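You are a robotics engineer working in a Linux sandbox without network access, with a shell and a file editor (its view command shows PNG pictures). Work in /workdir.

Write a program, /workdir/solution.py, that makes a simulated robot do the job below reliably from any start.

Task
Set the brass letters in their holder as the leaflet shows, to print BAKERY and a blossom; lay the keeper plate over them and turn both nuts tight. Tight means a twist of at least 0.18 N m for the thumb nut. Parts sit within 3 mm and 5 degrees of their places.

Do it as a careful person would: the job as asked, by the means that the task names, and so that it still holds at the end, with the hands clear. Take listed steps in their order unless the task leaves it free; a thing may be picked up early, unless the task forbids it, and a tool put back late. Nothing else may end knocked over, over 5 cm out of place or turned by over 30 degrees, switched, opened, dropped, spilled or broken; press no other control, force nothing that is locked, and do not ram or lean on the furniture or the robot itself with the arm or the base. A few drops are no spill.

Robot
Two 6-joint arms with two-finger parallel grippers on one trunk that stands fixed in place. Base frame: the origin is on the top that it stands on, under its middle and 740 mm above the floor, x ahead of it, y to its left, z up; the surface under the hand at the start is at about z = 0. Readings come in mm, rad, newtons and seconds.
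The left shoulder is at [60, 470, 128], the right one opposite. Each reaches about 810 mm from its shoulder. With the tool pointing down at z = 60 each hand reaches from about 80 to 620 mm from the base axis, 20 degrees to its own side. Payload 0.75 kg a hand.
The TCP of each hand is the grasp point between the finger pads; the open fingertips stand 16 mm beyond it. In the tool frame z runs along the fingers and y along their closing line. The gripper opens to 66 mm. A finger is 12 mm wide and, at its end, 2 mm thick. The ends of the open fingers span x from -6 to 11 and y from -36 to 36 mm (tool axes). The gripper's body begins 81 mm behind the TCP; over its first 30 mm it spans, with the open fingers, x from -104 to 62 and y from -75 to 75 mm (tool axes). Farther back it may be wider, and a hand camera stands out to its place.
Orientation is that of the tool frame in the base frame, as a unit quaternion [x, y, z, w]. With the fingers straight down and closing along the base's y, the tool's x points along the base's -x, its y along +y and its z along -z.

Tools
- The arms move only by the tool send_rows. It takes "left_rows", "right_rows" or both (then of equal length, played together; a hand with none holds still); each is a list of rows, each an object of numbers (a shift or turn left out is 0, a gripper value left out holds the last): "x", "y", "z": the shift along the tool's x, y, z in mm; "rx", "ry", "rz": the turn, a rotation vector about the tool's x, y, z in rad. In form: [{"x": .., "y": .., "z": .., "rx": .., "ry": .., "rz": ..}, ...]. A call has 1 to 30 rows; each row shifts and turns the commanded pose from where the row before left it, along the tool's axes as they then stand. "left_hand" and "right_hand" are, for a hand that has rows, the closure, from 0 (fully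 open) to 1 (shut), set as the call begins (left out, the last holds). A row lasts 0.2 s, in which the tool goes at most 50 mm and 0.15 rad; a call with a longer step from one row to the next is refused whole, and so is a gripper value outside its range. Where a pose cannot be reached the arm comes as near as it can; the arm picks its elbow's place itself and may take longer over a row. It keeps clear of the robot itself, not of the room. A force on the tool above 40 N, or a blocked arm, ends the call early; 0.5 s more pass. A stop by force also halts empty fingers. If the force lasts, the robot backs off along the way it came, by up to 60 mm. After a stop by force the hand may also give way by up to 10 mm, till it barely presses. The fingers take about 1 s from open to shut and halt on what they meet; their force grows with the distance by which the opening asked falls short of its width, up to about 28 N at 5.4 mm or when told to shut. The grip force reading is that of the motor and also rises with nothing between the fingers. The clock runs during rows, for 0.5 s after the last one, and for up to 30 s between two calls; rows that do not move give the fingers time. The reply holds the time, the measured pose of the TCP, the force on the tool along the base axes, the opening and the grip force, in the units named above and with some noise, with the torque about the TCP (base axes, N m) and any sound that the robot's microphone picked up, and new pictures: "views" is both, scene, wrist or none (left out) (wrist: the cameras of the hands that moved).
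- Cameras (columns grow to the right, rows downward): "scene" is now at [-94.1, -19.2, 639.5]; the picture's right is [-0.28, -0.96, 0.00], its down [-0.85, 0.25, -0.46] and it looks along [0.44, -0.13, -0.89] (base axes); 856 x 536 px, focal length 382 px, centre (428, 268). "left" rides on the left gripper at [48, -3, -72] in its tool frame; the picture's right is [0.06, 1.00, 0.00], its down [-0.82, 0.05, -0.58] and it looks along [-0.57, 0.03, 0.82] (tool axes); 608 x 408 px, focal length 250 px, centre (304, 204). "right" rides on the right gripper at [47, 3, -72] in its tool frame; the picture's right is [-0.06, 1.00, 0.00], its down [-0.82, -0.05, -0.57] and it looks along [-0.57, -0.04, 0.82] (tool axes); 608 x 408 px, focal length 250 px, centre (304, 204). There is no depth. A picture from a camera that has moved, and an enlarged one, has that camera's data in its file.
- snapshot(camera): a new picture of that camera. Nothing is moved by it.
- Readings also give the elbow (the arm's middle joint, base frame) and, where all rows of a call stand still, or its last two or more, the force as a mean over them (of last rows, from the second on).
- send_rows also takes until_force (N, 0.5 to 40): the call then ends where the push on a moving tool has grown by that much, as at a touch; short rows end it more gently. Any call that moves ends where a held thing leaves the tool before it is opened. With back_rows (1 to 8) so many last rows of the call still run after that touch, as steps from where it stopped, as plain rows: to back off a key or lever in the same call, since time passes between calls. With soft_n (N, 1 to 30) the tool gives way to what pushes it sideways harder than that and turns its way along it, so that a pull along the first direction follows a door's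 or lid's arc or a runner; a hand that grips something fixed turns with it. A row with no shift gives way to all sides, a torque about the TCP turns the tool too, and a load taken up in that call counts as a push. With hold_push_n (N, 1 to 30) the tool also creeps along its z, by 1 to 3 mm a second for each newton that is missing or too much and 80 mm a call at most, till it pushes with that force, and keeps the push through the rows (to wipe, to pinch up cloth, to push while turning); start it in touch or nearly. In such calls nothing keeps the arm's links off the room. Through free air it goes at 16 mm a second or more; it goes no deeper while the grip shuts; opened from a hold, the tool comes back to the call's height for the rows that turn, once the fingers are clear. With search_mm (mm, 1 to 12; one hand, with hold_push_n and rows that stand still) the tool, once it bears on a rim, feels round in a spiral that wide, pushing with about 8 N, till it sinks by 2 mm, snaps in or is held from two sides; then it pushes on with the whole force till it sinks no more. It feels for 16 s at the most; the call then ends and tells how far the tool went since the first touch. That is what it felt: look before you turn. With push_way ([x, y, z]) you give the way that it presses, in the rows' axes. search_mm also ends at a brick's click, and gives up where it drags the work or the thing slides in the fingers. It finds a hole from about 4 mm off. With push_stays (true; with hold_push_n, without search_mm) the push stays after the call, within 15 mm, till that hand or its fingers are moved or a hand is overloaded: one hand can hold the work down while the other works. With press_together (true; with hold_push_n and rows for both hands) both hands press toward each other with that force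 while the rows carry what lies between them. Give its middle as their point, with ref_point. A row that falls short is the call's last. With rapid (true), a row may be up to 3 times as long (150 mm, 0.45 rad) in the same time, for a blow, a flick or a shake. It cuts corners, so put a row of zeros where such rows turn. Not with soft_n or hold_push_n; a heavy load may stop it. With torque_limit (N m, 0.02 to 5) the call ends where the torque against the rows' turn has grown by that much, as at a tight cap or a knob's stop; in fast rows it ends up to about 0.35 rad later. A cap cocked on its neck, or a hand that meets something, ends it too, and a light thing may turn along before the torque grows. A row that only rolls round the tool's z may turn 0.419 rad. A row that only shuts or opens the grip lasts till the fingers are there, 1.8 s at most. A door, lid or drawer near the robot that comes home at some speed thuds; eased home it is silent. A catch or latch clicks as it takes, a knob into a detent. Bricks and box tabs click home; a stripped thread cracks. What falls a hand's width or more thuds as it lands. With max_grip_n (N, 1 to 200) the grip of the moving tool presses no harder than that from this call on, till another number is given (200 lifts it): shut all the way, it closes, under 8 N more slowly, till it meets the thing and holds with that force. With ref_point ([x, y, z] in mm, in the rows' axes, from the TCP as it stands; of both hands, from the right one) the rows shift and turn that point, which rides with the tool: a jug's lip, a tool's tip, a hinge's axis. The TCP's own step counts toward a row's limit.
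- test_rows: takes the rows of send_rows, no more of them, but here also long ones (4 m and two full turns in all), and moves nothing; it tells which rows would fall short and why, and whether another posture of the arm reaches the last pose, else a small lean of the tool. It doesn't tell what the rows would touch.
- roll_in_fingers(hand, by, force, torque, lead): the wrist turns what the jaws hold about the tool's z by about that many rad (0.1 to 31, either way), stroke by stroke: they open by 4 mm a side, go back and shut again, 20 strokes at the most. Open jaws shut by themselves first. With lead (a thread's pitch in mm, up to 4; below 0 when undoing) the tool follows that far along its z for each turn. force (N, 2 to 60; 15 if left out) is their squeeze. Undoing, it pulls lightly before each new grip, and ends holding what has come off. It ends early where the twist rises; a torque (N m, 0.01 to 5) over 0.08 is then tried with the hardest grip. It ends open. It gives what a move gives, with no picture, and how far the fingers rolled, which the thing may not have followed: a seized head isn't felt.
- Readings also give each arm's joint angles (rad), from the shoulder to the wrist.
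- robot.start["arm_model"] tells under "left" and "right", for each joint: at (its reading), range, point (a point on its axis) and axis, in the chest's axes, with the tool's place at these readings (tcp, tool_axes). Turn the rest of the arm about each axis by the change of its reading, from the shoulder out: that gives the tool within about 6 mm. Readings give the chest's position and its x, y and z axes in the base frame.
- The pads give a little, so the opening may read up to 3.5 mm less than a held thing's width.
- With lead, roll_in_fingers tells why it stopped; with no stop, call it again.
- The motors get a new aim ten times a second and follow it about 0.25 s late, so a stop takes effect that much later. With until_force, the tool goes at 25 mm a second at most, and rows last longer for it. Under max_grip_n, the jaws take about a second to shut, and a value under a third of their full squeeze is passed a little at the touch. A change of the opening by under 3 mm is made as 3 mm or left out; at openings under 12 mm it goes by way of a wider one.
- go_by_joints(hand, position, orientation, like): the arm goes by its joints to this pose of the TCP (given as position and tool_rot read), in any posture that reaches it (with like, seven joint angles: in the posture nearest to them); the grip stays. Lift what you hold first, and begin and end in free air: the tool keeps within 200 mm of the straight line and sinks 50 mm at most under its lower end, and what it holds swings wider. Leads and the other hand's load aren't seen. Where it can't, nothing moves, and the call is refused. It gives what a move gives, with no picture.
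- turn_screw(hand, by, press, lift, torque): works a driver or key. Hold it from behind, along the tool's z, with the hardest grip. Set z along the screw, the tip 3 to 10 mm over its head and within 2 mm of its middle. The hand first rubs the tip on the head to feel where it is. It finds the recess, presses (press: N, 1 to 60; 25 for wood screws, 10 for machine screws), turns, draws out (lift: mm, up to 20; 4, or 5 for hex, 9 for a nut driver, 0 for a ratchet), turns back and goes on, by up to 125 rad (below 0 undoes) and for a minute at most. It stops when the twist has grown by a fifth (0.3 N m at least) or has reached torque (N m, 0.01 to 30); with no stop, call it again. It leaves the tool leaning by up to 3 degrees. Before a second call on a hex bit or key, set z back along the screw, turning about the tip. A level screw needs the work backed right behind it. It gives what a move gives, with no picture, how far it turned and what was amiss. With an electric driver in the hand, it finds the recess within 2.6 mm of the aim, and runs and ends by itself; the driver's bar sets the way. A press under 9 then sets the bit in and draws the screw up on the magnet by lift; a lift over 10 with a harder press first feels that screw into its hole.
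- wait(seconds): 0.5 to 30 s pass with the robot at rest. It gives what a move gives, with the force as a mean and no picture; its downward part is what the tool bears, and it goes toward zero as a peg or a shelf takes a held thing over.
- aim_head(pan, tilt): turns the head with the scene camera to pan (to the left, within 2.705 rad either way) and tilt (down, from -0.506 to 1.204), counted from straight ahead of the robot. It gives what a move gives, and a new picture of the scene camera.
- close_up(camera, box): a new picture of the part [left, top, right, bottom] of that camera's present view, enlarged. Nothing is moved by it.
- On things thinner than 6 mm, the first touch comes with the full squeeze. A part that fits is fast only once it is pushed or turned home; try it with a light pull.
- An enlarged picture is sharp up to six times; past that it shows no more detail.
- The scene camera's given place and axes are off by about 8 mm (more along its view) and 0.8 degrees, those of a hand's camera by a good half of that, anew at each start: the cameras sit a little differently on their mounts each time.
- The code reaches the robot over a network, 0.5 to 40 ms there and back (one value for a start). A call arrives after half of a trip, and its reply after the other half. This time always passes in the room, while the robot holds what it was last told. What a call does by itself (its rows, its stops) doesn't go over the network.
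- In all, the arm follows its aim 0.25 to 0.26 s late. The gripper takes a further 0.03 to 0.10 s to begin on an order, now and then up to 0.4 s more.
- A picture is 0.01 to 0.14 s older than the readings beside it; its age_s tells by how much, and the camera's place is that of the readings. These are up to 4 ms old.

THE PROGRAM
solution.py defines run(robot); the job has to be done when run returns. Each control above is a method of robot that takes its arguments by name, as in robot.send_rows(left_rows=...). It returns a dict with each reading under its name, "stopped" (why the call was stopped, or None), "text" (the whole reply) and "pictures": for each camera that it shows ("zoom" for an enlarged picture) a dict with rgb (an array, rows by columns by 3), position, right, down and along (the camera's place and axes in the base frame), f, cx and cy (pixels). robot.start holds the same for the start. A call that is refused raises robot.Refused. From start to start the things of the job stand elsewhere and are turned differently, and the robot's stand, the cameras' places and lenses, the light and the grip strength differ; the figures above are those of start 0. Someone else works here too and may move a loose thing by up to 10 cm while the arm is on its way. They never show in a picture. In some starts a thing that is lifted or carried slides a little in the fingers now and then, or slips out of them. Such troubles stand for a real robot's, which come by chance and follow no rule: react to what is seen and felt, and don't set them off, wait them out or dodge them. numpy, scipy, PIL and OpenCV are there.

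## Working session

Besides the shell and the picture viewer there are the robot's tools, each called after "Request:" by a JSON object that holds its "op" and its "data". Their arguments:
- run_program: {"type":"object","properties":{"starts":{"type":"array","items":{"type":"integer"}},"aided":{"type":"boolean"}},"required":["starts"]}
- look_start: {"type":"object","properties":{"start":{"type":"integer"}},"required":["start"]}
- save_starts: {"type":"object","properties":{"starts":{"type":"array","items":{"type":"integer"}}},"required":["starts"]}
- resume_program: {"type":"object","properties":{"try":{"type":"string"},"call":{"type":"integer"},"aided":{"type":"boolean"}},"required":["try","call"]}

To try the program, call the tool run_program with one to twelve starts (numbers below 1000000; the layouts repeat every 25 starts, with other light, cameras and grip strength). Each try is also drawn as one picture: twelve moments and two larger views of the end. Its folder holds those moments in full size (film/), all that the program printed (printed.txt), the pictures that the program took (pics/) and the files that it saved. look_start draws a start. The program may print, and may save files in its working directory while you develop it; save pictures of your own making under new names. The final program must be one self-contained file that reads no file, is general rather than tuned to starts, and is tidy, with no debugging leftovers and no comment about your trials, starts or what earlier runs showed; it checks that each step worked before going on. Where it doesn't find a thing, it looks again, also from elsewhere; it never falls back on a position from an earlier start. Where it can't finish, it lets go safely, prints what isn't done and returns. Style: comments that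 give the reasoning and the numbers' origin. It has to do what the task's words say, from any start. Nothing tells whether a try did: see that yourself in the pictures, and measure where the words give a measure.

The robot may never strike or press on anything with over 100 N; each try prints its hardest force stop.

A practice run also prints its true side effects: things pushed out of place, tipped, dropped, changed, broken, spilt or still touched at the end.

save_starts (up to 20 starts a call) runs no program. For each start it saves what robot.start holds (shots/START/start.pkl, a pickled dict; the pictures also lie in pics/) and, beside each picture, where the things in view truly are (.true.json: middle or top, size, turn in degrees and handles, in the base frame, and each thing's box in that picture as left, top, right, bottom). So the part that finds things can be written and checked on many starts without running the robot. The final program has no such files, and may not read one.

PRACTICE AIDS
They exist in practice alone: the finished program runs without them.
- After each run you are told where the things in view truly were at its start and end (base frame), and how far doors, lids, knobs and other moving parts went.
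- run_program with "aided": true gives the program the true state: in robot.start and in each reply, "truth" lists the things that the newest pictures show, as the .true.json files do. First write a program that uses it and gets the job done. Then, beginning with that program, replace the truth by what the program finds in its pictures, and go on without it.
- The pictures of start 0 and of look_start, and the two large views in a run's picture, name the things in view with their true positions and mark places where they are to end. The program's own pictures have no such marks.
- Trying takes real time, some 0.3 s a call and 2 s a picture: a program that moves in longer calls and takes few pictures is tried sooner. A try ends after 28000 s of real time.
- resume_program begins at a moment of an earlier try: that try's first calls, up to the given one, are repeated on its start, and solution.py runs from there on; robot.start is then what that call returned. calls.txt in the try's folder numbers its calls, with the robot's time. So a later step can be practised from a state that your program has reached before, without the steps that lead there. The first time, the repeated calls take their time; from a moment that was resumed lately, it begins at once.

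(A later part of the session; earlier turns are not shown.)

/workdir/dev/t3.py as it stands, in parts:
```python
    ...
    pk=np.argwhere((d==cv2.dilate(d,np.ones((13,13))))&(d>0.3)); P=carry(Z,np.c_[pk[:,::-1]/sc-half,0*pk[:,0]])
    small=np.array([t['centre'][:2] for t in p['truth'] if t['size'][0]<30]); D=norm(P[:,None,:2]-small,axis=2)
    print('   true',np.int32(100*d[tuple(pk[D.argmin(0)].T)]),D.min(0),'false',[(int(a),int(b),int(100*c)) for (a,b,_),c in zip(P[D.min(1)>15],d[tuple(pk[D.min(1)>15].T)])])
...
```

```bash
cd /workdir; sed -i "s|if t\['size'\]\[0\]<30|if 'block' in t['name'] or 'nut' in t['name']|" dev/t3.py; python3 dev/t3.py
```

```text
start0/ 0.82 0.98 [array([-0.1, -0.1]), array([ 1.1, -0.9]), array([1.2, 1. ])]
 type h 0.89 0.99 [-3.  1.] -0.1 keeper 0.71 0.61 [-0.7  0.5] -0.1 leaf 0.97 [ 387.5 -150. ] -102 true [ 383.6 -143.9] -102.0 2.0
   true [62 64 61 61 58 63 60 64 66 31] [ 1.4  1.   2.   2.8  3.6  1.4  3.6  1.   1.4 17. ] false [(147, -430, 31), (485, -414, 33), (97, -380, 31), (-101, -378, 34), (23, -378, 31), (351, -342, 36), (-75, -340, 55), (1, -42, 30), (23, -38, 30), (47, 8, 30), (19, 40, 30), (433, 50, 38), (67, 80, 63), (23, 378, 31), (97, 380, 30), (-93, 420, 46), (-21, 420, 35), (137, 420, 40)]
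start1/ 0.95 0.98 [array([-0.1,  0.1]), array([ 1.8, -1.6]), array([1.8, 1.2])]
 type h 0.87 0.99 [-2.7  0.8] -0.0 keeper 0.74 0.61 [ 0.1 -0.4] -0.5 leaf 0.97 [417.5 -85. ] -93 true [411.6 -87.9] -93.0 1.9
   true [64 63 59 59 61 63 59 65 66 31] [ 1.   1.4  1.   5.1  1.4  2.   4.5  1.   1.  15.1] false [(149, -434, 31), (-97, -394, 36), (23, -378, 31), (95, -378, 31), (-97, -360, 37), (-75, -342, 54), (485, -316, 31), (409, -288, 36), (7, -42, 30), (41, -22, 30), (47, 8, 30), (35, 30, 30), (13, 42, 30), (67, 80, 63), (431, 112, 37), (23, 378, 31), (97, 380, 31), (-91, 420, 46), (-21, 420, 35), (137, 420, 40)]
start12 0.51 0.96 [array([-0.2,  0.2]), array([ 2.1, -2.1]), array([2.2, 1.5])]
 type h 0.89 0.99 [-1.  0.] -0.1 keeper 0.69 0.58 [-10.2   1.6] -2.7 leaf 0.98 [420. -75.] -85 true [412.9 -71.4] -85.0 2.0
   true [60 61 59 62 55 48 58 66 65 31] [ 5.   2.2  5.8  2.   3.6 10.8  9.2  1.   2.2 15. ] false [(149, -434, 31), (-97, -392, 36), (21, -380, 31), (-75, -344, 55), (439, -272, 36), (1, -42, 30), (29, -34, 30), (45, 14, 30), (33, 32, 30), (69, 80, 63), (407, 128, 38), (23, 378, 30), (-73, 420, 48), (-19, 420, 36), (137, 420, 40)]
start15 0.75 0.98 [array([-0.3,  0.1]), array([ 0.9, -1.3]), array([0.8, 0.7])]
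 type h 0.92 0.99 [-1.1  0.2] -0.1 keeper 0.63 0.57 [-10.   -0.5] 2.1 leaf 0.98 [ 345.  -112.5] -96 true [ 341.  -107.9] -96.0 1.9
   true [60 56 61 63 58 61 60 63 65 61] [4.  4.1 2.  0.  8.1 1.4 2.2 1.4 0.  1. ] false [(149, -502, 30), (147, -432, 31), (485, -394, 31), (95, -380, 30), (331, -308, 35), (5, -42, 30), (35, -30, 31), (45, 12, 30), (371, 90, 36), (19, 130, 64), (23, 380, 31), (95, 380, 31), (-87, 420, 39), (-19, 420, 36), (135, 420, 39)]
start16 0.73 0.98 [array([-0.2,  0. ]), array([ 0.5, -1.1]), array([0.3, 0. ])]
 type h 0.89 1.00 [-1.   0.1] -0.1 keeper 0.68 0.60 [-11.    1.2] -0.6 leaf 0.98 [395.  -22.5] -93 true [390.6 -24.6] -92.0 1.9
   true [63 58 61 60 59 62 56 65 65 31] [ 1.   3.6  2.   1.   1.   1.   3.6  0.   2.  15. ] false [(149, -434, 31), (21, -380, 30), (-99, -378, 36), (-75, -338, 56), (389, -224, 37), (9, -42, 30), (29, -34, 30), (45, -12, 30), (45, 12, 30), (19, 40, 30), (67, 80, 61), (409, 174, 37), (23, 378, 31), (97, 380, 31), (-103, 420, 42), (-69, 420, 43), (-21, 420, 36), (137, 420, 39)]
start19 0.97 0.98 [array([-0.3,  0.1]), array([ 0.8, -1.3]), array([0.4, 0.3])]
 type h 0.88 0.98 [-1.8  0.3] -0.1 keeper 0.65 0.58 [-9.8  1.2] -1.7 leaf 0.98 [417.5 -45. ] -91 true [412.5 -43.3] -91.0 1.9
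   true [60 60 61 63 62 64 57 66 65 31] [ 6.1  0.   0.   2.2  1.   1.4  9.2  1.   2.2 17. ] false [(147, -430, 31), (-99, -394, 33), (21, -380, 31), (97, -380, 31), (-99, -354, 38), (-77, -340, 49), (417, -242, 36), (19, -40, 30), (41, -22, 30), (47, 8, 30), (9, 42, 30), (67, 80, 62), (425, 156, 37), (23, 378, 31), (95, 380, 31), (-87, 420, 45), (-21, 420, 36), (137, 420, 39)]
start3/ 0.82 0.98 [array([-0. ,  0.4]), array([ 1.1, -0.8]), array([0.3, 0.5])]
 type h 0.89 0.99 [-2.   0.7] -0.0 keeper 0.72 0.61 [-0.1  0.4] -0.0 leaf 0.98 [ 400.  -192.5] -84 true [ 394.  -189.1] -84.0 1.8
   true [62 63 64 63 57 61 64 66 66 31] [ 2.   2.   1.4  2.   2.   3.2  2.2  0.   1.  17. ] false [(149, -504, 31), (149, -434, 31), (485, -414, 31), (425, -388, 34), (97, -380, 31), (-99, -378, 36), (23, -378, 31), (-75, -340, 51), (23, -38, 30), (43, -18, 30), (47, 2, 30), (383, 10, 40), (39, 26, 30), (67, 80, 63), (23, 378, 31), (95, 378, 31), (-99, 420, 47), (-21, 420, 35), (137, 420, 40)]
start4/ 0.92 0.98 [array([ 0., -0.]), array([ 1. , -0.7]), array([1.1, 0.8])]
 type h 0.90 1.00 [-2.1  0.5] -0.0 keeper 0.80 0.61 [-0.5  0.1] 0.0 leaf 0.97 [350. -50.] -96 true [344.  -50.9] -96.0 1.8
   true [62 59 60 63 61 61 62 66 66 62] [1.4 5.7 2.2 2.2 1.4 1.  1.4 1.  0.  1. ] false [(147, -430, 31), (485, -386, 61), (21, -378, 30), (95, -378, 31), (485, -310, 31), (333, -252, 37), (5, -42, 30), (39, -26, 31), (45, 14, 30), (19, 130, 62), (373, 146, 37), (23, 378, 31), (95, 378, 31), (-95, 420, 47), (-59, 420, 42), (-23, 420, 35), (137, 420, 40)]
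```

```bash
cd /workdir && ls -la . src dev && cat src/p1_geom.py && cat src/p2_vision.py
```

```text
.:
total 48
drwxr-xr-x  8 agent agent 4096 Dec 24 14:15 .
drwxr-xr-x 22 root  root  4096 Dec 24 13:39 ..
drwxr-xr-x  2 agent agent 4096 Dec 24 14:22 dev
-rw-r--r--  1 agent agent  529 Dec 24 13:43 mont.py
drwxr-xr-x  2 agent agent 4096 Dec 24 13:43 pics
drwxr-xr-x 17 agent agent 4096 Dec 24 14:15 runs
drwxr-xr-x 42 agent agent 4096 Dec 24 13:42 shots
-rw-r--r--  1 agent agent 2748 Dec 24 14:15 solution.py
drwxr-xr-x  2 agent agent 4096 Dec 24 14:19 src
drwxr-xr-x  3 agent agent 4096 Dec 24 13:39 start0
-rw-r--r--  1 agent agent  600 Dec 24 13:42 tab.py

dev:
total 184
drwxr-xr-x 2 agent agent  4096 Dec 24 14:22 .
drwxr-xr-x 8 agent agent  4096 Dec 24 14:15 ..
-rw-r--r-- 1 agent agent   459 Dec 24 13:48 an2.py
-rw-r--r-- 1 agent agent  1667 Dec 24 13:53 blk0.pkl
-rw-r--r-- 1 agent agent  2100 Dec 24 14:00 bundle.py
-rw-r--r-- 1 agent agent  1622 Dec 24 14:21 cal.pkl
-rw-r--r-- 1 agent agent  1170 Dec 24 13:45 e1.py
-rw-r--r-- 1 agent agent  1172 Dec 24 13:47 e2.py
-rw-r--r-- 1 agent agent  3339 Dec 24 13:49 e3.py
-rw-r--r-- 1 agent agent  3349 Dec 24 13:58 e4.py
-rw-r--r-- 1 agent agent  2970 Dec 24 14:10 e5.py
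-rw-r--r-- 1 agent agent  1020 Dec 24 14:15 e6.py
-rw-r--r-- 1 agent agent  1728 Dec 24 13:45 explib.py
-rw-r--r-- 1 agent agent  1194 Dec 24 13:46 geo1.py
-rw-r--r-- 1 agent agent  1509 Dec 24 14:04 geo10.py
-rw-r--r-- 1 agent agent  1562 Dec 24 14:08 geo11.py
-rw-r--r-- 1 agent agent  1579 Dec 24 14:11 geo12.py
-rw-r--r-- 1 agent agent  1432 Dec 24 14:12 geo13.py
-rw-r--r-- 1 agent agent  3179 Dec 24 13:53 geo2.py
-rw-r--r-- 1 agent agent   854 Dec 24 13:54 geo3.py
-rw-r--r-- 1 agent agent  2919 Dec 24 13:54 geo4.py
-rw-r--r-- 1 agent agent   984 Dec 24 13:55 geo5.py
-rw-r--r-- 1 agent agent   821 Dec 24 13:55 geo6.py
-rw-r--r-- 1 agent agent  3030 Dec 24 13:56 geo7.py
-rw-r--r-- 1 agent agent  4477 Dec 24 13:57 geo7b.py
-rw-r--r-- 1 agent agent  1874 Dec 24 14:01 geo8.py
-rw-r--r-- 1 agent agent  1991 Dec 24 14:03 geo9.py
-rw-r--r-- 1 agent agent  1485 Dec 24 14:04 geo9b.py
-rw-r--r-- 1 agent agent  3956 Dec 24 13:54 glyph0.pkl
-rw-r--r-- 1 agent agent  2875 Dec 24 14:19 glyph_table.txt
-rw-r--r-- 1 agent agent  3086 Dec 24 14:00 glyphs.py
-rw-r--r-- 1 agent agent  2682 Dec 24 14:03 hold0.pkl
-rw-r--r-- 1 agent agent  2682 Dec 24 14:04 hold1.pkl
-rw-r--r-- 1 agent agent   769 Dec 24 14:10 kin.py
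-rw-r--r-- 1 agent agent  3014 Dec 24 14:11 roll.pkl
-rw-r--r-- 1 agent agent 16594 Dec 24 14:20 t1.pkl
-rw-r--r-- 1 agent agent  1163 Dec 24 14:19 t1.py
-rw-r--r-- 1 agent agent  1039 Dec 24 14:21 t2.py
-rw-r--r-- 1 agent agent  3009 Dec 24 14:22 t3.py
-rw-r--r-- 1 agent agent  6030 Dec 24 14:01 vcore.py

src:
total 28
drwxr-xr-x 2 agent agent 4096 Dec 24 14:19 .
drwxr-xr-x 8 agent agent 4096 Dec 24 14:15 ..
-rw-r--r-- 1 agent agent 1790 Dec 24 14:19 p1_geom.py
-rw-r--r-- 1 agent agent 8007 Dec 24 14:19 p2_vision.py
-rw-r--r-- 1 agent agent 6837 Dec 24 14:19 p3_parts.py
import itertools

import cv2
import numpy as np
from scipy.spatial.transform import Rotation

# ---------------------------------------------------------------------------
# Poses: 4 x 4 matrices, lengths in mm, angles in rad
# ---------------------------------------------------------------------------

inv, norm = np.linalg.inv, np.linalg.norm
UP = np.array([0.0, 0.0, 1.0])


def pose(p=(0, 0, 0), R=np.eye(3)):
    T = np.eye(4)
    T[:3, :3], T[:3, 3] = R, p
    return T


def shift(x=0.0, y=0.0, z=0.0):
    return pose((x, y, z))


def turn(x=0.0, y=0.0, z=0.0):
    """The pure turn with this rotation vector."""
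    return pose(R=cv2.Rodrigues(np.array([x, y, z], float))[0])


def nudge(step):
    return shift(*step[:3]) @ turn(*step[3:])


def rotvec(T):
    return Rotation.from_matrix(np.array(T[:3, :3])).as_rotvec()


def carry(T, points):
    return np.asarray(points, float) @ T[:3, :3].T + T[:3, 3]


def heading(T):
    """The turn about the vertical, read off the y axis, which a lean leaves level."""
    return np.arctan2(-T[0, 1], T[1, 1])


def tilt(T):
    return np.arccos(np.clip(T[2, 2], -1, 1))


def wrap(angle):
    return (angle + np.pi) % (2 * np.pi) - np.pi


def blend(A, B, s):
    """The pose at the fraction s of the way from A to B."""
    T = A @ turn(*rotvec(inv(A) @ B) * s)
    T[:3, 3] += (B - A)[:3, 3] * s
    return T


def apart(A, B):
    """The level distance between two poses."""
    return norm((A - B)[:2, 3])


def oblong(a, b, z=0.0):
    """Corners of a rectangle with these half sides, clockwise from above."""
    return np.array([(-a, -b, z), (-a, b, z), (a, b, z), (a, -b, z)], float)


def oval(a, b, z=0.0, n=16):
    t = -np.arange(n) * 2 * np.pi / n
    return np.stack([a * np.cos(t), b * np.sin(t), np.full(n, z)], 1)


# ---------------------------------------------------------------------------
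# Seeing: outlines of known size are searched for and then fitted to edges
# ---------------------------------------------------------------------------

# Kinds of edge: weights on the slope of log(red, green, blue) that give a
# positive sum on the way out of the outline. Logs make it blind to exposure.
BRIGHT = (-0.2, -0.35, -0.45)   # polished glyph, or paper, on a darker ground
DARK = (0.2, 0.6, 0.2)          # black part on a lighter ground
GREY_ON_WOOD = (0.8, 0.0, -0.8)  # by colour alone, so shadows don't count
GREY_ON_TABLE = (-1.0, 0.5, 0.0)
ANY = (0.0, 0.0, 0.0)           # facets that may be lighter or darker


class View:
    """A picture with its camera's pose T (x right, y down, z along)."""

    def __init__(self, picture, T=None):
        self.rgb = np.asarray(picture["rgb"])
        self.height, self.width = self.rgb.shape[:2]
        u, _, vt = np.linalg.svd(np.array([picture[k] for k in ("right", "down", "along")], float).T)
        self.T = pose(picture["position"], u @ vt) if T is None else T
        self.f = float(picture["f"])
        self.centre = np.array([picture["cx"], picture["cy"]], float) - 0.5
        self.log = np.log(self.rgb.astype(np.float32) + 8)
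        # Scaled so that a sharp edge reads as its step in log brightness.
        soft = cv2.GaussianBlur(self.log, (0, 0), 1.0) * (2.5 / 8)
        self.slopes = cv2.Sobel(soft, -1, 1, 0), cv2.Sobel(soft, -1, 0, 1)

    def project(self, points):
        q = (np.asarray(points, float) - self.T[:3, 3]) @ self.T[:3, :3]
        return self.centre + self.f * q[..., :2] / np.maximum(q[..., 2:], 1.0)

    def at_height(self, pixel, z):
        """Where a pixel's ray meets the level z."""
        ray = self.T[:3, :3] @ np.r_[(np.asarray(pixel) - self.centre) / self.f, 1]
        return self.T[:3, 3] + ray * (z - self.T[2, 3]) / ray[2]

    def shows(self, points, border=3):
        uv = self.project(points)
        return ((uv > border) & (uv < np.array([self.width, self.height]) - 1 - border)).all(-1)

    def flat(self, image, T, half, scale):
        """The image as seen square onto T's x-y plane, at scale px per mm; 0 outside."""
        x, y = (np.arange(-round(h * scale), round(h * scale) + 1) / scale for h in half)
        grid = np.stack([*np.meshgrid(x, y), np.zeros((len(y), len(x)))], -1)
        uv = self.project(carry(T, grid)).astype(np.float32)
        return cv2.remap(image, uv[..., 0], uv[..., 1], cv2.INTER_LINEAR)

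    def cover(self, bodies):
        """Mask of the pixels behind these convex bodies, with a small rim."""
        mask = np.zeros((self.height, self.width), np.uint8)
        for body in bodies:
            hull = cv2.convexHull(np.clip(self.project(body), -2e4, 2e4).astype(np.int32))
            cv2.fillConvexPoly(mask, hull, 1)
        return cv2.dilate(mask, np.ones((7, 7)))


def edge(corners, kind, step, facing=UP, closed=True):
    """Samples of a clockwise outline, one row each: place, direction, kind and
    the normal of the face that has to look at the camera for it to show."""
    corners = np.asarray(corners, float)
    rows = []
    for a, b in zip(corners, np.roll(corners, -1, 0) if closed else corners[1:]):
        n = max(1, round(norm(b - a) / step))
        rows += [[a + (b - a) * (k + 0.5) / n, (b - a) / norm(b - a), kind, facing] for k in range(n)]
    return np.array(rows, float)


def placed(T, edges):
    out = edges @ T[:3, :3].T
    out[:, 0] += T[:3, 3]
    out[:, 2] = edges[:, 2]
    return out


def search(view, mark, T, reach, scale, angles):
    """Slide and turn a level outline of one kind within reach of the pose T.
    Returns the best pose and its mean agreement with the picture (1 at most)."""
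    size = norm(mark[:, 0, :2], axis=1).max() + 2 / scale
    half = np.ceil((np.broadcast_to(reach, 2) + size) * scale) / scale
    plane = T @ shift(z=mark[0, 0, 2])
    image = view.log @ mark[0, 2].astype(np.float32)
    image = cv2.pyrDown(view.flat(image, plane, half, 2 * scale))
    slope = np.dstack([cv2.Sobel(image, -1, 1, 0), cv2.Sobel(image, -1, 0, 1)]) / 8
    # Every clear edge counts alike; soft shading (under 0.06 a pixel) hardly counts.
    slope /= np.sqrt((slope ** 2).sum(2, keepdims=True) + 0.06 ** 2)
    slope *= cv2.erode(view.flat(np.ones(view.rgb.shape[:2], np.uint8), plane, half, scale), np.ones((5, 5)))[..., None]
    r = int(size * scale)
    best = (-1.0, T)
    for angle in angles:
        spin = turn(z=angle)
        cells = np.round(carry(spin, mark[:, 0])[:, :2] * scale).astype(int) + r
        template = np.zeros((2 * r + 1, 2 * r + 1, 2), np.float32)
        np.add.at(template, (cells[:, 1], cells[:, 0]), carry(spin, np.cross(UP, mark[:, 1]))[:, :2])
        _, score, _, at = cv2.minMaxLoc(cv2.matchTemplate(slope, template, cv2.TM_CCORR))
        if score > best[0]:
            best = (score, T @ shift(*((np.array(at) + r) / scale - half)) @ spin)
    return best[1], best[0] / len(mark)


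def crossings(view, edges, T, reach, hidden):
    """For the samples that are in sight: the picture's edges along their normals."""
    E = placed(T, edges)
    ray = E[:, 0] - view.T[:3, 3]
    uv = view.project(E[:, 0])
    way = view.project(E[:, 0] + 0.05 * E[:, 1]) - uv
    normal = np.stack([way[:, 1], -way[:, 0]], 1) / (norm(way, axis=1)[:, None] + 1e-9)
    seen = view.shows(E[:, 0]) & (norm(way, axis=1) * norm(ray, axis=1) > 0.012 * view.f)
    seen &= (E[:, 3] * ray).sum(1) <= -0.12 * norm(ray, axis=1) * norm(E[:, 3], axis=1)
    if hidden is not None:
        seen[seen] = hidden[tuple(uv[seen, ::-1].astype(int).T)] == 0
    if seen.sum() < 12:
        return None
    uv, normal, kind = uv[seen], normal[seen], edges[seen, 2][:, None]
    steps = np.arange(-reach, reach + 0.1, 0.5)
    probe = (uv[:, None] + steps[:, None] * normal[:, None]).astype(np.float32)
    gx, gy = (cv2.remap(g, probe[..., 0], probe[..., 1], cv2.INTER_CUBIC) for g in view.slopes)
    nx, ny = normal.T[..., None, None]
    across, along = (np.where(kind.any(2), (g * kind).sum(2), np.sqrt((g ** 2).mean(2)))
                     for g in (gx * nx + gy * ny, gy * nx - gx * ny))
    a, b, c = across[:, :-2], across[:, 1:-1], across[:, 2:]
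    peak = (b > a) & (b >= c) & (b > 0.02)
    at = steps[1:-1] + peak * 0.25 * (a - c) / np.minimum(a - 2 * b + c, -1e-9)
    strength = peak * b ** 2 / (b ** 2 + 0.1 ** 2 + 4 * along[:, 1:-1] ** 2)
    return edges[seen, 0], uv, normal, at, strength


def fit(view, edges, T, spread, slack, hidden=None, prior=None):
    """Refine the pose T, which may be off by slack mm. spread: how far the truth
    may lie from the prior pose, for three shifts and three turns in its own axes.
    Returns the pose and the share of the samples in sight that lie on an edge."""
    prior = T if prior is None else prior
    stiffness = np.diag(1 / np.array(spread, float) ** 2)
    sigma = max(1.0, slack * view.f / np.median(norm(carry(T, edges[:, 0]) - view.T[:3, 3], axis=1)))
    while True:
        found = crossings(view, edges, T, np.ceil(2.5 * sigma + 1), hidden)
        if found is None:
            return T, 0.0
        points, uv, normal, at, strength = found
        J = np.stack([((view.project(carry(T @ nudge(1e-4 * e), points)) - uv) * normal).sum(1) * 1e4
                      for e in np.eye(6)], 1)
        off = inv(prior) @ T
        pull = stiffness @ np.r_[off[:3, 3], rotvec(off)]
        step = np.zeros(6)
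        for _ in range(4):
            likely = strength * np.exp(-0.5 * ((at - (J @ step)[:, None]) / sigma) ** 2)
            pick = np.arange(len(at)), likely.argmax(1)
            JW = J.T * likely[pick] / (2 * sigma) ** 2
            step = np.linalg.solve(JW @ J + stiffness, JW @ at[pick] - pull)
        T = T @ nudge(step)
        if sigma <= 0.7:
            hits = (strength * (np.abs(at - (J @ step)[:, None]) < 1.3)).max(1) > 0.25
            return T, float(hits.mean())
        sigma = max(0.7, sigma * 0.65)
```

```bash
cd /workdir && cat src/p3_parts.py && cat dev/kin.py && cat dev/explib.py
```

```text
# ---------------------------------------------------------------------------
# The parts, measured from enlarged pictures. Origins: middle of the underside;
# of the holder, the middle of its top. A set block has the holder's axes.
# ---------------------------------------------------------------------------

# Block width, and the glyph's outlines as seen from above (x right, y up).
GLYPHS = {
    "B": (17.9, "-6.76,-5.78 -7.3,-4.61 -7.5,-3.33 -7.4,-2.01 -6.76,-0.78 -6.03,-0.2 -5.14,0.2 -3.58,0.59 "
          "-5.29,1.76 -6.12,3.04 -6.27,4.31 -6.17,5.24 -5.63,6.42 -4.61,7.2 -2.84,7.74 0,7.84 "
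          "7.45,7.84 7.45,6.86 5.49,6.47 5.49,-6.47 7.45,-6.86 7.45,-7.84 -1.76,-7.84 -3.87,-7.5 "
          "-5.59,-6.81 ; -2.5,-6.03 -1.37,-6.42 1.67,-6.42 1.67,-0.24 -1.47,-0.24 -2.94,-1.03 "
          "-3.48,-2.5 -3.43,-4.07 -3.14,-5.19 ; -1.47,1.62 -0.49,1.27 1.67,1.27 1.67,6.42 "
          "-0.78,6.42 -1.57,6.03 -2.06,5.39 -2.3,3.92 -2.01,2.21"),
    "A": (19.7, "-8.38,-7.84 -8.38,-6.86 -7.2,-6.52 -1.71,7.84 1.71,7.84 7.2,-6.52 8.38,-6.86 8.38,-7.84 "
          "3.58,-7.84 3.58,-6.86 5.54,-6.52 4.12,-2.65 -1.67,-2.65 -3.14,-6.52 -1.42,-6.86 "
          "-1.42,-7.84 ; -1.23,-1.27 3.63,-1.27 1.18,5.34"),
    "K": (21.0, "-9.02,-7.84 -9.02,-6.86 -7.5,-6.47 -0.73,2.11 -5.83,6.47 -7.74,6.86 -7.74,7.84 "
          "-2.25,7.84 -2.25,6.86 -3.53,6.52 3.28,0.49 3.28,6.47 1.27,6.86 1.27,7.84 9.02,7.84 "
          "9.02,6.86 7.06,6.47 7.06,-6.47 9.02,-6.86 9.02,-7.84 1.08,-7.84 1.08,-6.86 3.28,-6.47 "
          "3.28,-1.52 2.01,-0.39 -3.77,-7.84"),
    "E": (17.4, "-7.06,-7.84 -7.2,-3.23 -5.93,-3.23 -5.24,-6.22 1.42,-6.37 1.42,-0.59 -2.5,-0.59 "
          "-2.89,-2.35 -4.12,-2.35 -4.12,2.65 -2.89,2.65 -2.5,0.93 1.42,0.93 1.42,6.42 -4.56,6.32 "
          "-5,3.72 -6.17,3.72 -6.17,7.84 7.2,7.84 7.2,6.86 5.24,6.47 5.24,-6.47 7.2,-6.86 7.2,-7.84"),
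    "R": (19.95, "8.38,-7.84 0.73,-7.84 0.73,-6.86 2.74,-6.47 2.74,-1.27 0.93,-1.27 -3.43,-7.84 "
          "-8.57,-7.84 -8.57,-6.86 -6.86,-6.47 -2.84,-0.98 -4.8,0.2 -5.63,1.76 -5.83,2.99 "
          "-5.78,4.46 -5.39,5.54 -4.66,6.42 -3.23,7.25 -0.78,7.84 8.57,7.84 8.57,6.86 6.62,6.47 "
          "6.62,-6.47 8.38,-6.86 ; -0.88,0.49 0.29,0.2 2.74,0.2 2.74,6.42 0.59,6.42 -0.39,6.27 "
          "-1.32,5.83 -1.76,5.24 -2.01,4.41 -2.06,2.69 -1.71,1.32"),
    "Y": (19.5, "-4.56,-7.84 -4.56,-6.86 -2.06,-6.47 -2.06,-1.76 -6.57,6.52 -8.33,6.86 -8.33,7.84 "
          "-2.79,7.84 -2.79,6.86 -4.66,6.52 -1.27,0.29 2.16,6.52 0.15,6.86 0.15,7.84 8.33,7.84 "
          "8.33,6.86 6.52,6.52 1.81,-1.76 1.81,-6.47 4.31,-6.86 4.31,-7.84"),
    "P": (16.6, "-1.62,-7.84 -1.62,-6.86 0.98,-6.47 0.98,-1.81 -2.89,-1.62 -4.46,-1.13 -5.59,-0.34 "
          "-6.37,0.73 -6.81,2.3 -6.81,4.02 -6.32,5.68 -5,6.96 -2.84,7.69 -0.69,7.84 6.81,7.84 "
          "6.81,6.86 4.8,6.47 4.8,-6.47 6.62,-6.86 6.62,-7.84 ; 0.98,-0.34 0.98,6.42 -0.54,6.42 "
          "-1.67,6.08 -2.35,5.54 -2.74,4.66 -2.89,2.55 -2.6,1.03 -1.91,0.2 -1.08,-0.2"),
    "F": (16.3, "-1.86,-7.84 -1.86,-6.86 0.88,-6.47 0.88,-0.98 -3.04,-0.98 -3.43,-2.74 -4.66,-2.74 "
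          "-4.66,2.25 -3.43,2.25 -3.04,0.54 0.88,0.54 0.88,6.42 -5.05,6.32 -5.49,3.72 -6.66,3.72 "
          "-6.66,7.84 6.66,7.84 6.66,6.86 4.7,6.47 4.7,-6.47 6.66,-6.86 6.66,-7.84"),
}
FOOT, BODY = 14.0, 10.6                 # half lengths of a block's foot and body
FOOT_TOP, FACE, RELIEF = 7.2, 21.0, 23.0  # heights of foot, body and glyph
HOLDER_TOP = 21.0                       # above the table
POCKET, DEPTH = (68.3, 14.55), 7.3      # half sides, inside a chamfer of 1 mm
STUD, STUD_TOP = 102.2, 13.1            # the M6 studs stand at x = +-STUD
PLATE, WINDOW, THICK = (117.4, 24.0), (68.6, 11.8), 5.0  # the keeper
REST_TOP = 14.0                         # the keeper waits on a wooden rest
NUT_RADIUS, NUT_TOP = 12.75, 10.5


class Part:
    """half: half sides; grip: half widths along x and y where fingers take it;
    mark: the outline to search for; edges: all that is fitted."""

    def __init__(self, name, half, top, grip, mark, more=()):
        self.name, self.half, self.top, self.grip, self.mark = name, half, top, grip, mark
        self.edges = np.concatenate([mark, *more])
        self.body = np.r_[oblong(*half), oblong(*half, top)]


def make_block(name, width, loops):
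    w = width / 2
    more = [edge(oblong(w, BODY, FACE), ANY, 0.7)]
    for s in (1, -1):
        end, ledge = (0, s, 0), (0, s, 0.3)
        lines = [([(-w, s * y, z), (w, s * y, z)], facing)
                 for y, z, facing in ((FOOT, 0, end), (FOOT, FOOT_TOP, ledge), (BODY, FOOT_TOP, end))]
        lines.append(([(s * w, -FOOT, 0), (s * w, FOOT, 0)], (s, 0, 0)))
        for x in (w, -w):
            a, b, c, d = ((x, s * y, z) for y, z in ((FOOT, 0), (FOOT, FOOT_TOP), (BODY, FOOT_TOP), (BODY, FACE)))
            lines += [([a, b, c, d], (x, 0, 0)), ([a, b], end), ([c, d], end)]
        more += [edge(line, ANY, 0.7, facing, closed=False) for line, facing in lines]
    mark = np.concatenate([edge(loop, BRIGHT, 0.5) for loop in loops])
    return Part(name, (w, FOOT), RELIEF, (w, BODY), mark, more)


def make_holder():
    a, b = POCKET
    more = [edge(oblong(a + 1, b + 1), ANY, 1.0)]
    for z, rise in ((-1, 0.5), (-DEPTH, 0)):
        corners = oblong(a, b, z)
        for k, inward in enumerate(((1, 0), (0, -1), (-1, 0), (0, 1))):
            more.append(edge(corners[[k, (k + 1) % 4]], ANY, 1.0, (*inward, rise), closed=False))
    more += [edge(oval(2.05, 2.05, STUD_TOP) + (x, 0, 0), ANY, 0.5) for x in (STUD, -STUD)]
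    # Its room is that of the wooden jig round it.
    return Part("holder", (140, 38), 0, None, edge(oblong(117.4, 26.3), GREY_ON_WOOD, 1.5), more)


def make_keeper():
    mark = np.r_[edge(oblong(*PLATE, THICK), DARK, 1.5), edge(oblong(*WINDOW, THICK)[::-1], DARK, 1.5)]
    holes = [edge(oval(4.05, 4.05, THICK) + (x, 0, 0), ANY, 0.7) for x in (STUD, -STUD)]
    return Part("keeper", PLATE, THICK, PLATE, mark, holes)


BLOCKS = {name: make_block(name, width, [[[*map(float, p.split(",")), RELIEF] for p in loop.split()]
                                         for loop in text.split(";")])
          for name, (width, text) in GLYPHS.items()}
BLOCKS["blossom"] = make_block("blossom", 20.15, [oval(1.69, 1.69, RELIEF)] + [
    carry(turn(z=k * np.pi / 3) @ shift(5.47), oval(3.04, 2.04, RELIEF)) for k in range(6)])
HOLDER, KEEPER = make_holder(), make_keeper()
NUT = Part("nut", (13, 13), NUT_TOP, (13, 13),
           np.r_[edge(oval(NUT_RADIUS, NUT_RADIUS, NUT_TOP, 24), GREY_ON_TABLE, 1.1),
                 edge(oval(3.25, 3.25, NUT_TOP)[::-1], GREY_ON_TABLE, 0.6)])

# The leaflet sets the type mirrored: seen from the robot the glyphs stand
# upright and run from B on the right (the holder's +x) to the blossom on the left.
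LINE = [BLOCKS[name] for name in ("B", "A", "K", "E", "R", "Y", "blossom")]


def turn(v): return Rot.from_rotvec(np.array(v, float)).as_matrix()
def turn_z(a): return turn([0, 0, a])
def turn_y(a): return turn([0, a, 0])
SH={'left':np.array([60,470,128.2]),'right':np.array([60,-470,128.2])}
def fk(h,q):
    A=turn_z(q[0]); F=A@turn_y(q[1]+q[2]); R=F@turn_z(q[3])@turn_y(q[4])@turn_z(q[5])
    return SH[h]+A@turn_y(q[1])@[60,0,300]+300*F[:,2]+199.7*R[:,2],R
def ik(h,p,R):
    w=p-199.7*R[:,2]-SH[h]; d=np.linalg.norm(w); a=np.arctan2(np.hypot(*w[:2]),w[2]); L=np.hypot(60,300)
    up=a-np.arccos((L*L+d*d-9e4)/(2*L*d))-np.arctan2(60,300); fo=a+np.arccos((9e4+d*d-L*L)/(600*d)); q1=np.arctan2(w[1],w[0])
    M=(turn_z(q1)@turn_y(fo)).T@R
    return np.array([q1,up,fo-up,np.arctan2(M[1,2],M[0,2]),np.arccos(M[2,2]),np.arctan2(M[2,1],-M[2,0])])
import numpy as np, pickle, json, time
from scipy.spatial.transform import Rotation as Rot
np.set_printoptions(precision=2,suppress=True,linewidth=200)
LOG=[]
class Bot:
    def __init__(s,robot):
        s.r=robot; s.st=dict(robot.start); s.n=0
    def call(s,name,**kw):
        r=getattr(s.r,name)(**kw); s.n+=1
        s.st.update({k:v for k,v in r.items() if k!='pictures'})
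        LOG.append((name,kw,{k:(v if k!='pictures' else {c:{a:b for a,b in p.items() if a!='rgb'} for c,p in v.items()}) for k,v in r.items()}))
        return r
    def pose(s,h):
        return np.array(s.st[h+'_position'],float),Rot.from_quat(s.st[h+'_tool_rot']).as_matrix()
    def rows(s,h,p,R,step=25,rstep=0.14,hold=0):
        p0,R0=s.pose(h)
        rv=Rot.from_matrix(R0.T@R).as_rotvec()
        n=int(max(1,np.ceil(np.linalg.norm(p-p0)/step),np.ceil(np.linalg.norm(rv)/rstep)))
        out=[]
        for i in range(n):
            Ri=R0@Rot.from_rotvec(rv*i/n).as_matrix()
            d=Ri.T@(p-p0)/n
            out.append(dict(zip(('x','y','z','rx','ry','rz'),map(float,[*d,*(rv/n)]))))
        return out+[{'x':0.0}]*hold
    def move(s,h,p,R,step=25,hold=0,**kw):
        rows=s.rows(h,np.array(p,float),R,step,hold=hold)
        for i in range(0,len(rows),30):
            r=s.call('send_rows',**{h+'_rows':rows[i:i+30]},**kw)
        return r
    def err(s,h,p,R):
        p0,R0=s.pose(h)
        return p0-np.array(p),np.degrees(Rot.from_matrix(R0@R.T).as_rotvec())
    def save(s):
        pickle.dump(LOG,open('log.pkl','wb'))
def down(yaw):
    "tool down, tool x toward yaw (deg)"
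    c,sn=np.cos(np.radians(yaw)),np.sin(np.radians(yaw))
    x=np.array([c,sn,0]);z=np.array([0,0,-1.]);return np.array([x,np.cross(z,x),z]).T
```

```bash
cd /workdir && cat dev/t3.py && cat dev/t1.py && cat dev/geo13.py && cat dev/e6.py
```

```text
import glob,pickle,time
from PIL import Image
for f in ('p1_geom','p2_vision','p3_parts'): exec(open(f'src/{f}.py').read())
np.set_printoptions(precision=1,suppress=True,linewidth=200)
RIM=np.array([(-55,415.5,0),(-28,415.5,0),(18,369.4,0),(104,369.4,0),(166,432.8,0),(166,520,0)])
PLATES=np.r_[edge(RIM[::-1],DARK,3,closed=False),edge(RIM*(1,-1,1),DARK,3,closed=False)]
FOOTRING=edge(oval(50,50,41,32)[np.arange(-10,11)],GREY_ON_TABLE,3,closed=False)
LEAF=edge([(210,0,0),(-210,0,0)],BRIGHT,3,closed=False)
ims=[]
for f in sorted(glob.glob('runs/010_*/pics.pkl')):
    p=pickle.load(open(f,'rb')); V=View(p['full']); C=V.T.copy(); t0=time.time(); import json; tr={t['name']:t for t in json.load(open('shots/%s/pics/000_scene.true.json'%f.split('start')[1].split('/')[0]))['things']+p['truth']}
    T,s=search(V,PLATES,np.eye(4),35,0.4,np.radians(np.arange(-3,3.1,.5)))
    T,q=fit(V,placed(inv(C),np.r_[PLATES,FOOTRING]),T@C,[8,8,12,.015,.015,.015],6,prior=C); V.T=C@inv(T)@C
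    cal=pickle.load(open('dev/cal.pkl','rb'))[f]; W=View(p['full'],cal)
    print(f[9:16],f'{s:.2f} {q:.2f}',[ (V.at_height(W.project(P),0)-P)[:2] for P in np.array([(0,0,0),(350,-350,0),(350,250,0)])])
    line=''
    for part,name,z in ((HOLDER,'type holder',21),(KEEPER,'keeper plate',14)):
        T,s=search(V,part.mark,shift(200,-60,z)@turn(z=-np.pi/2),(260,200),0.4,np.radians(np.arange(-90,90,2)))
        T,q=fit(V,part.mark,T,[20,20,2,.005,.005,.1],3); t=tr[name]; line+=f" {name[:6]} {s:.2f} {q:.2f} {T[:2,3]-t['centre'][:2]} {np.degrees(heading(T))-t['yaw']:.1f}"
        if part is HOLDER: H=T
        else: K=T
    L,s=search(V,LEAF,shift(400,-60)@turn(z=-np.pi/2),(260,150),0.4,np.radians(np.arange(-35,35,1))); t=tr.get('leaflet')
    line+=f" leaf {s:.2f} {L[:2,3]} {np.degrees(heading(L)):.0f}"+(f" true {carry(shift(*t['centre'])@turn(z=np.radians(t['yaw'])),[0,-96.5,0])[:2]} {t['yaw']}" if t else '')
    print(line,round(time.time()-t0,1))
    ch=cv2.GaussianBlur(V.log[...,[0,2]]-V.log[...,[1]],(0,0),0.8)
    Z=shift(185,-60,10); half=(300,480); sc=0.5
    med=np.median(V.flat(ch,shift(180,0),(180,330),0.2).reshape(-1,2),0)
    other=(norm(ch-med,axis=2)>0.2)
    known=V.cover([carry(H,np.r_[oblong(140,38,-21),oblong(140,38,-10)]),carry(K,KEEPER.body),carry(K,oblong(75,28,-5))])
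    m=V.flat((other&(known==0)).astype(np.float32),Z,half,sc); d=cv2.GaussianBlur(m,(0,0),6*sc)-cv2.GaussianBlur(m,(0,0),18*sc)
    pk=np.argwhere((d==cv2.dilate(d,np.ones((13,13))))&(d>0.3)); P=carry(Z,np.c_[pk[:,::-1]/sc-half,0*pk[:,0]])
    small=np.array([t['centre'][:2] for t in p['truth'] if 'block' in t['name'] or 'nut' in t['name']]); D=norm(P[:,None,:2]-small,axis=2)
    print('   true',np.int32(100*d[tuple(pk[D.argmin(0)].T)]),D.min(0),'false',[(int(a),int(b),int(100*c)) for (a,b,_),c in zip(P[D.min(1)>15],d[tuple(pk[D.min(1)>15].T)])])
    ims.append((np.dstack([m,d.clip(0,1),d.clip(0,1)])*255).astype(np.uint8)[::-1])
Image.fromarray(np.vstack([np.hstack(ims[:4]),np.hstack(ims[4:])])).save('pics/m.png')
import glob,pickle,time
for f in ('p1_geom','p2_vision','p3_parts'): exec(open(f'src/{f}.py').read())
np.set_printoptions(precision=2,suppress=True,linewidth=200)
out={}
for f in sorted(glob.glob('runs/010_*/pics.pkl')):
    p=pickle.load(open(f,'rb')); line=[]; t0=time.time(); out[f]=[]
    for i,t in enumerate(p['truth']):
        if i not in p or t['size'][0]>100: continue
        v=View(p[i]); res=[]; T0=shift(*t['centre'][:2])
        for b in [*BLOCKS.values(),NUT]:
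            T,s=search(v,b.mark,T0,25,2,np.radians(np.arange(0,360,6)) if b is not NUT else [0]); res.append((s*np.sqrt(len(b.mark)/200),s,b,T))
        res.sort(key=lambda r:-r[0]); _,s,b,T=res[0]
        T,q=fit(v,b.edges,T,[10,10,8,.015,.015,.1],0.7); out[f].append((t,v.project(carry(T,[0,0,b.top])),i,b.top))
        ns=[r[1] for r in res if r[2] is NUT][0]
        line.append(f"{t['name'].replace('letter ','')[:3].strip()}>{b.name[:2]} {s:.2f}/{res[1][0]/res[0][0]:.2f} q{q:.2f} n{ns:.2f}"+(f" {np.degrees(wrap(heading(T)-np.radians(t['yaw']))):.0f}" if b is not NUT else ''))
    print(f[9:16],round(time.time()-t0,1),' | '.join(line))
pickle.dump(out,open('dev/t1.pkl','wb'))
exec(open('dev/bundle.py').read())
from scipy.optimize import least_squares
p=pickle.load(open('runs/009_start10/pics.pkl','rb'))
print({k:v for k,v in p['fing0'].items() if k!='rgb'})
C=pickle.load(open('dev/roll.pkl','rb'))
M0=np.mean([c[2] for c in C],0); u,_,vt=np.linalg.svd(M0[:3,:3]); M0[:3,:3]=u@vt
def res(x):
    r=[]
    for Tc,Tt,M in C:
        D=inv(nudge(x[:6])@pose((160,-110,21),turn_z(-np.pi/2))@Tc)@Tt@nudge(np.r_[x[6:8],0,x[8:10],0])@M0
        r+=list(carry(D,carry(inv(M0),[0,0,16]))-carry(inv(M0),[0,0,16]))+list(rotvec(D[:3,:3])*50)
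    return np.array(r)
s=least_squares(res,np.zeros(10)); print(s.x[6:8],np.degrees(s.x[8:]),np.std(s.fun)); A=inv(nudge(np.r_[s.x[6:8],0,s.x[8:10],0])); print('axis at tip',carry(A,[0,0,22]))
F=np.array([(13.2,48,-9.5),(8.9,33.4,16.3),(-0.2,32.6,14.3),(-11.2,36,-8)])
def edges(w):
    a=F+[0,(w-66)/2,0]; b=a*[1,-1,1]; z=(0,0,0)
    return Edges([(a[k:k+2][::-1],DARK,False,(1,.4,1)[k],z) for k in range(3)]+[(b[k:k+2],DARK,False,(1,.4,1)[k],z) for k in range(3)])
t=[]
for k in ('fing0','fing1','fing2'):
    v=View(p[k]); v.T=M0.copy(); E=edges(p[k]['w']); best=None
    for dx in (-4,0,4):
      for dy in (-4,0,4):
        r=fit(v,E,pose((dx,dy,0)),[4,4,5,.007,.007,.007],1.5,prior=np.eye(4))
        if best is None or r[1]>best[1]: best=r
    print(k,p[k]['w'],best[1],carry(best[0],[0,0,16]),np.degrees(rotvec(best[0][:3,:3]))); t.append(draw(v,E,best[0]))
sheet(t)
def proj(c,P):
    d=np.array(P)-c['position']; return np.array([c['cx']+c['f']*d@c['right']/(d@c['along']),c['cy']+c['f']*d@c['down']/(d@c['along'])])
def run(robot):
    b=Bot(robot); pics={}
    for h,s in (('left',1),('right',-1)):
        p,R=b.pose(h); b.move(h,[260,470*s,220],down(180),step=45)
    r=b.call('aim_head',pan=-0.05,tilt=1.2); c=pics['full']=r['pictures']['scene']; T=pics['truth']=r['truth']
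    for i,t in enumerate(T):
        if 'block' in t['name'] or 'nut' in t['name'] or t['name'] in ('type holder','keeper plate'):
            u,v=proj(c,t['centre']); k=6 if t['size'][0]<100 else 3.5; w,hh=856/k,536/k
            u=np.clip(u,w/2,856-w/2); v=np.clip(v,hh/2,536-hh/2)
            pics[i]=b.call('close_up',camera='scene',box=[u-w/2,v-hh/2,u+w/2,v+hh/2])['pictures']['zoom']
    for h in ('left','right'):
        p=pics[h]=b.call('close_up',camera=h,box=[159,78,449,272])['pictures']['zoom']; p['tool']=b.pose(h); p['w']=b.st[h+'_gripper_width']
    pickle.dump(pics,open('pics.pkl','wb'))
```

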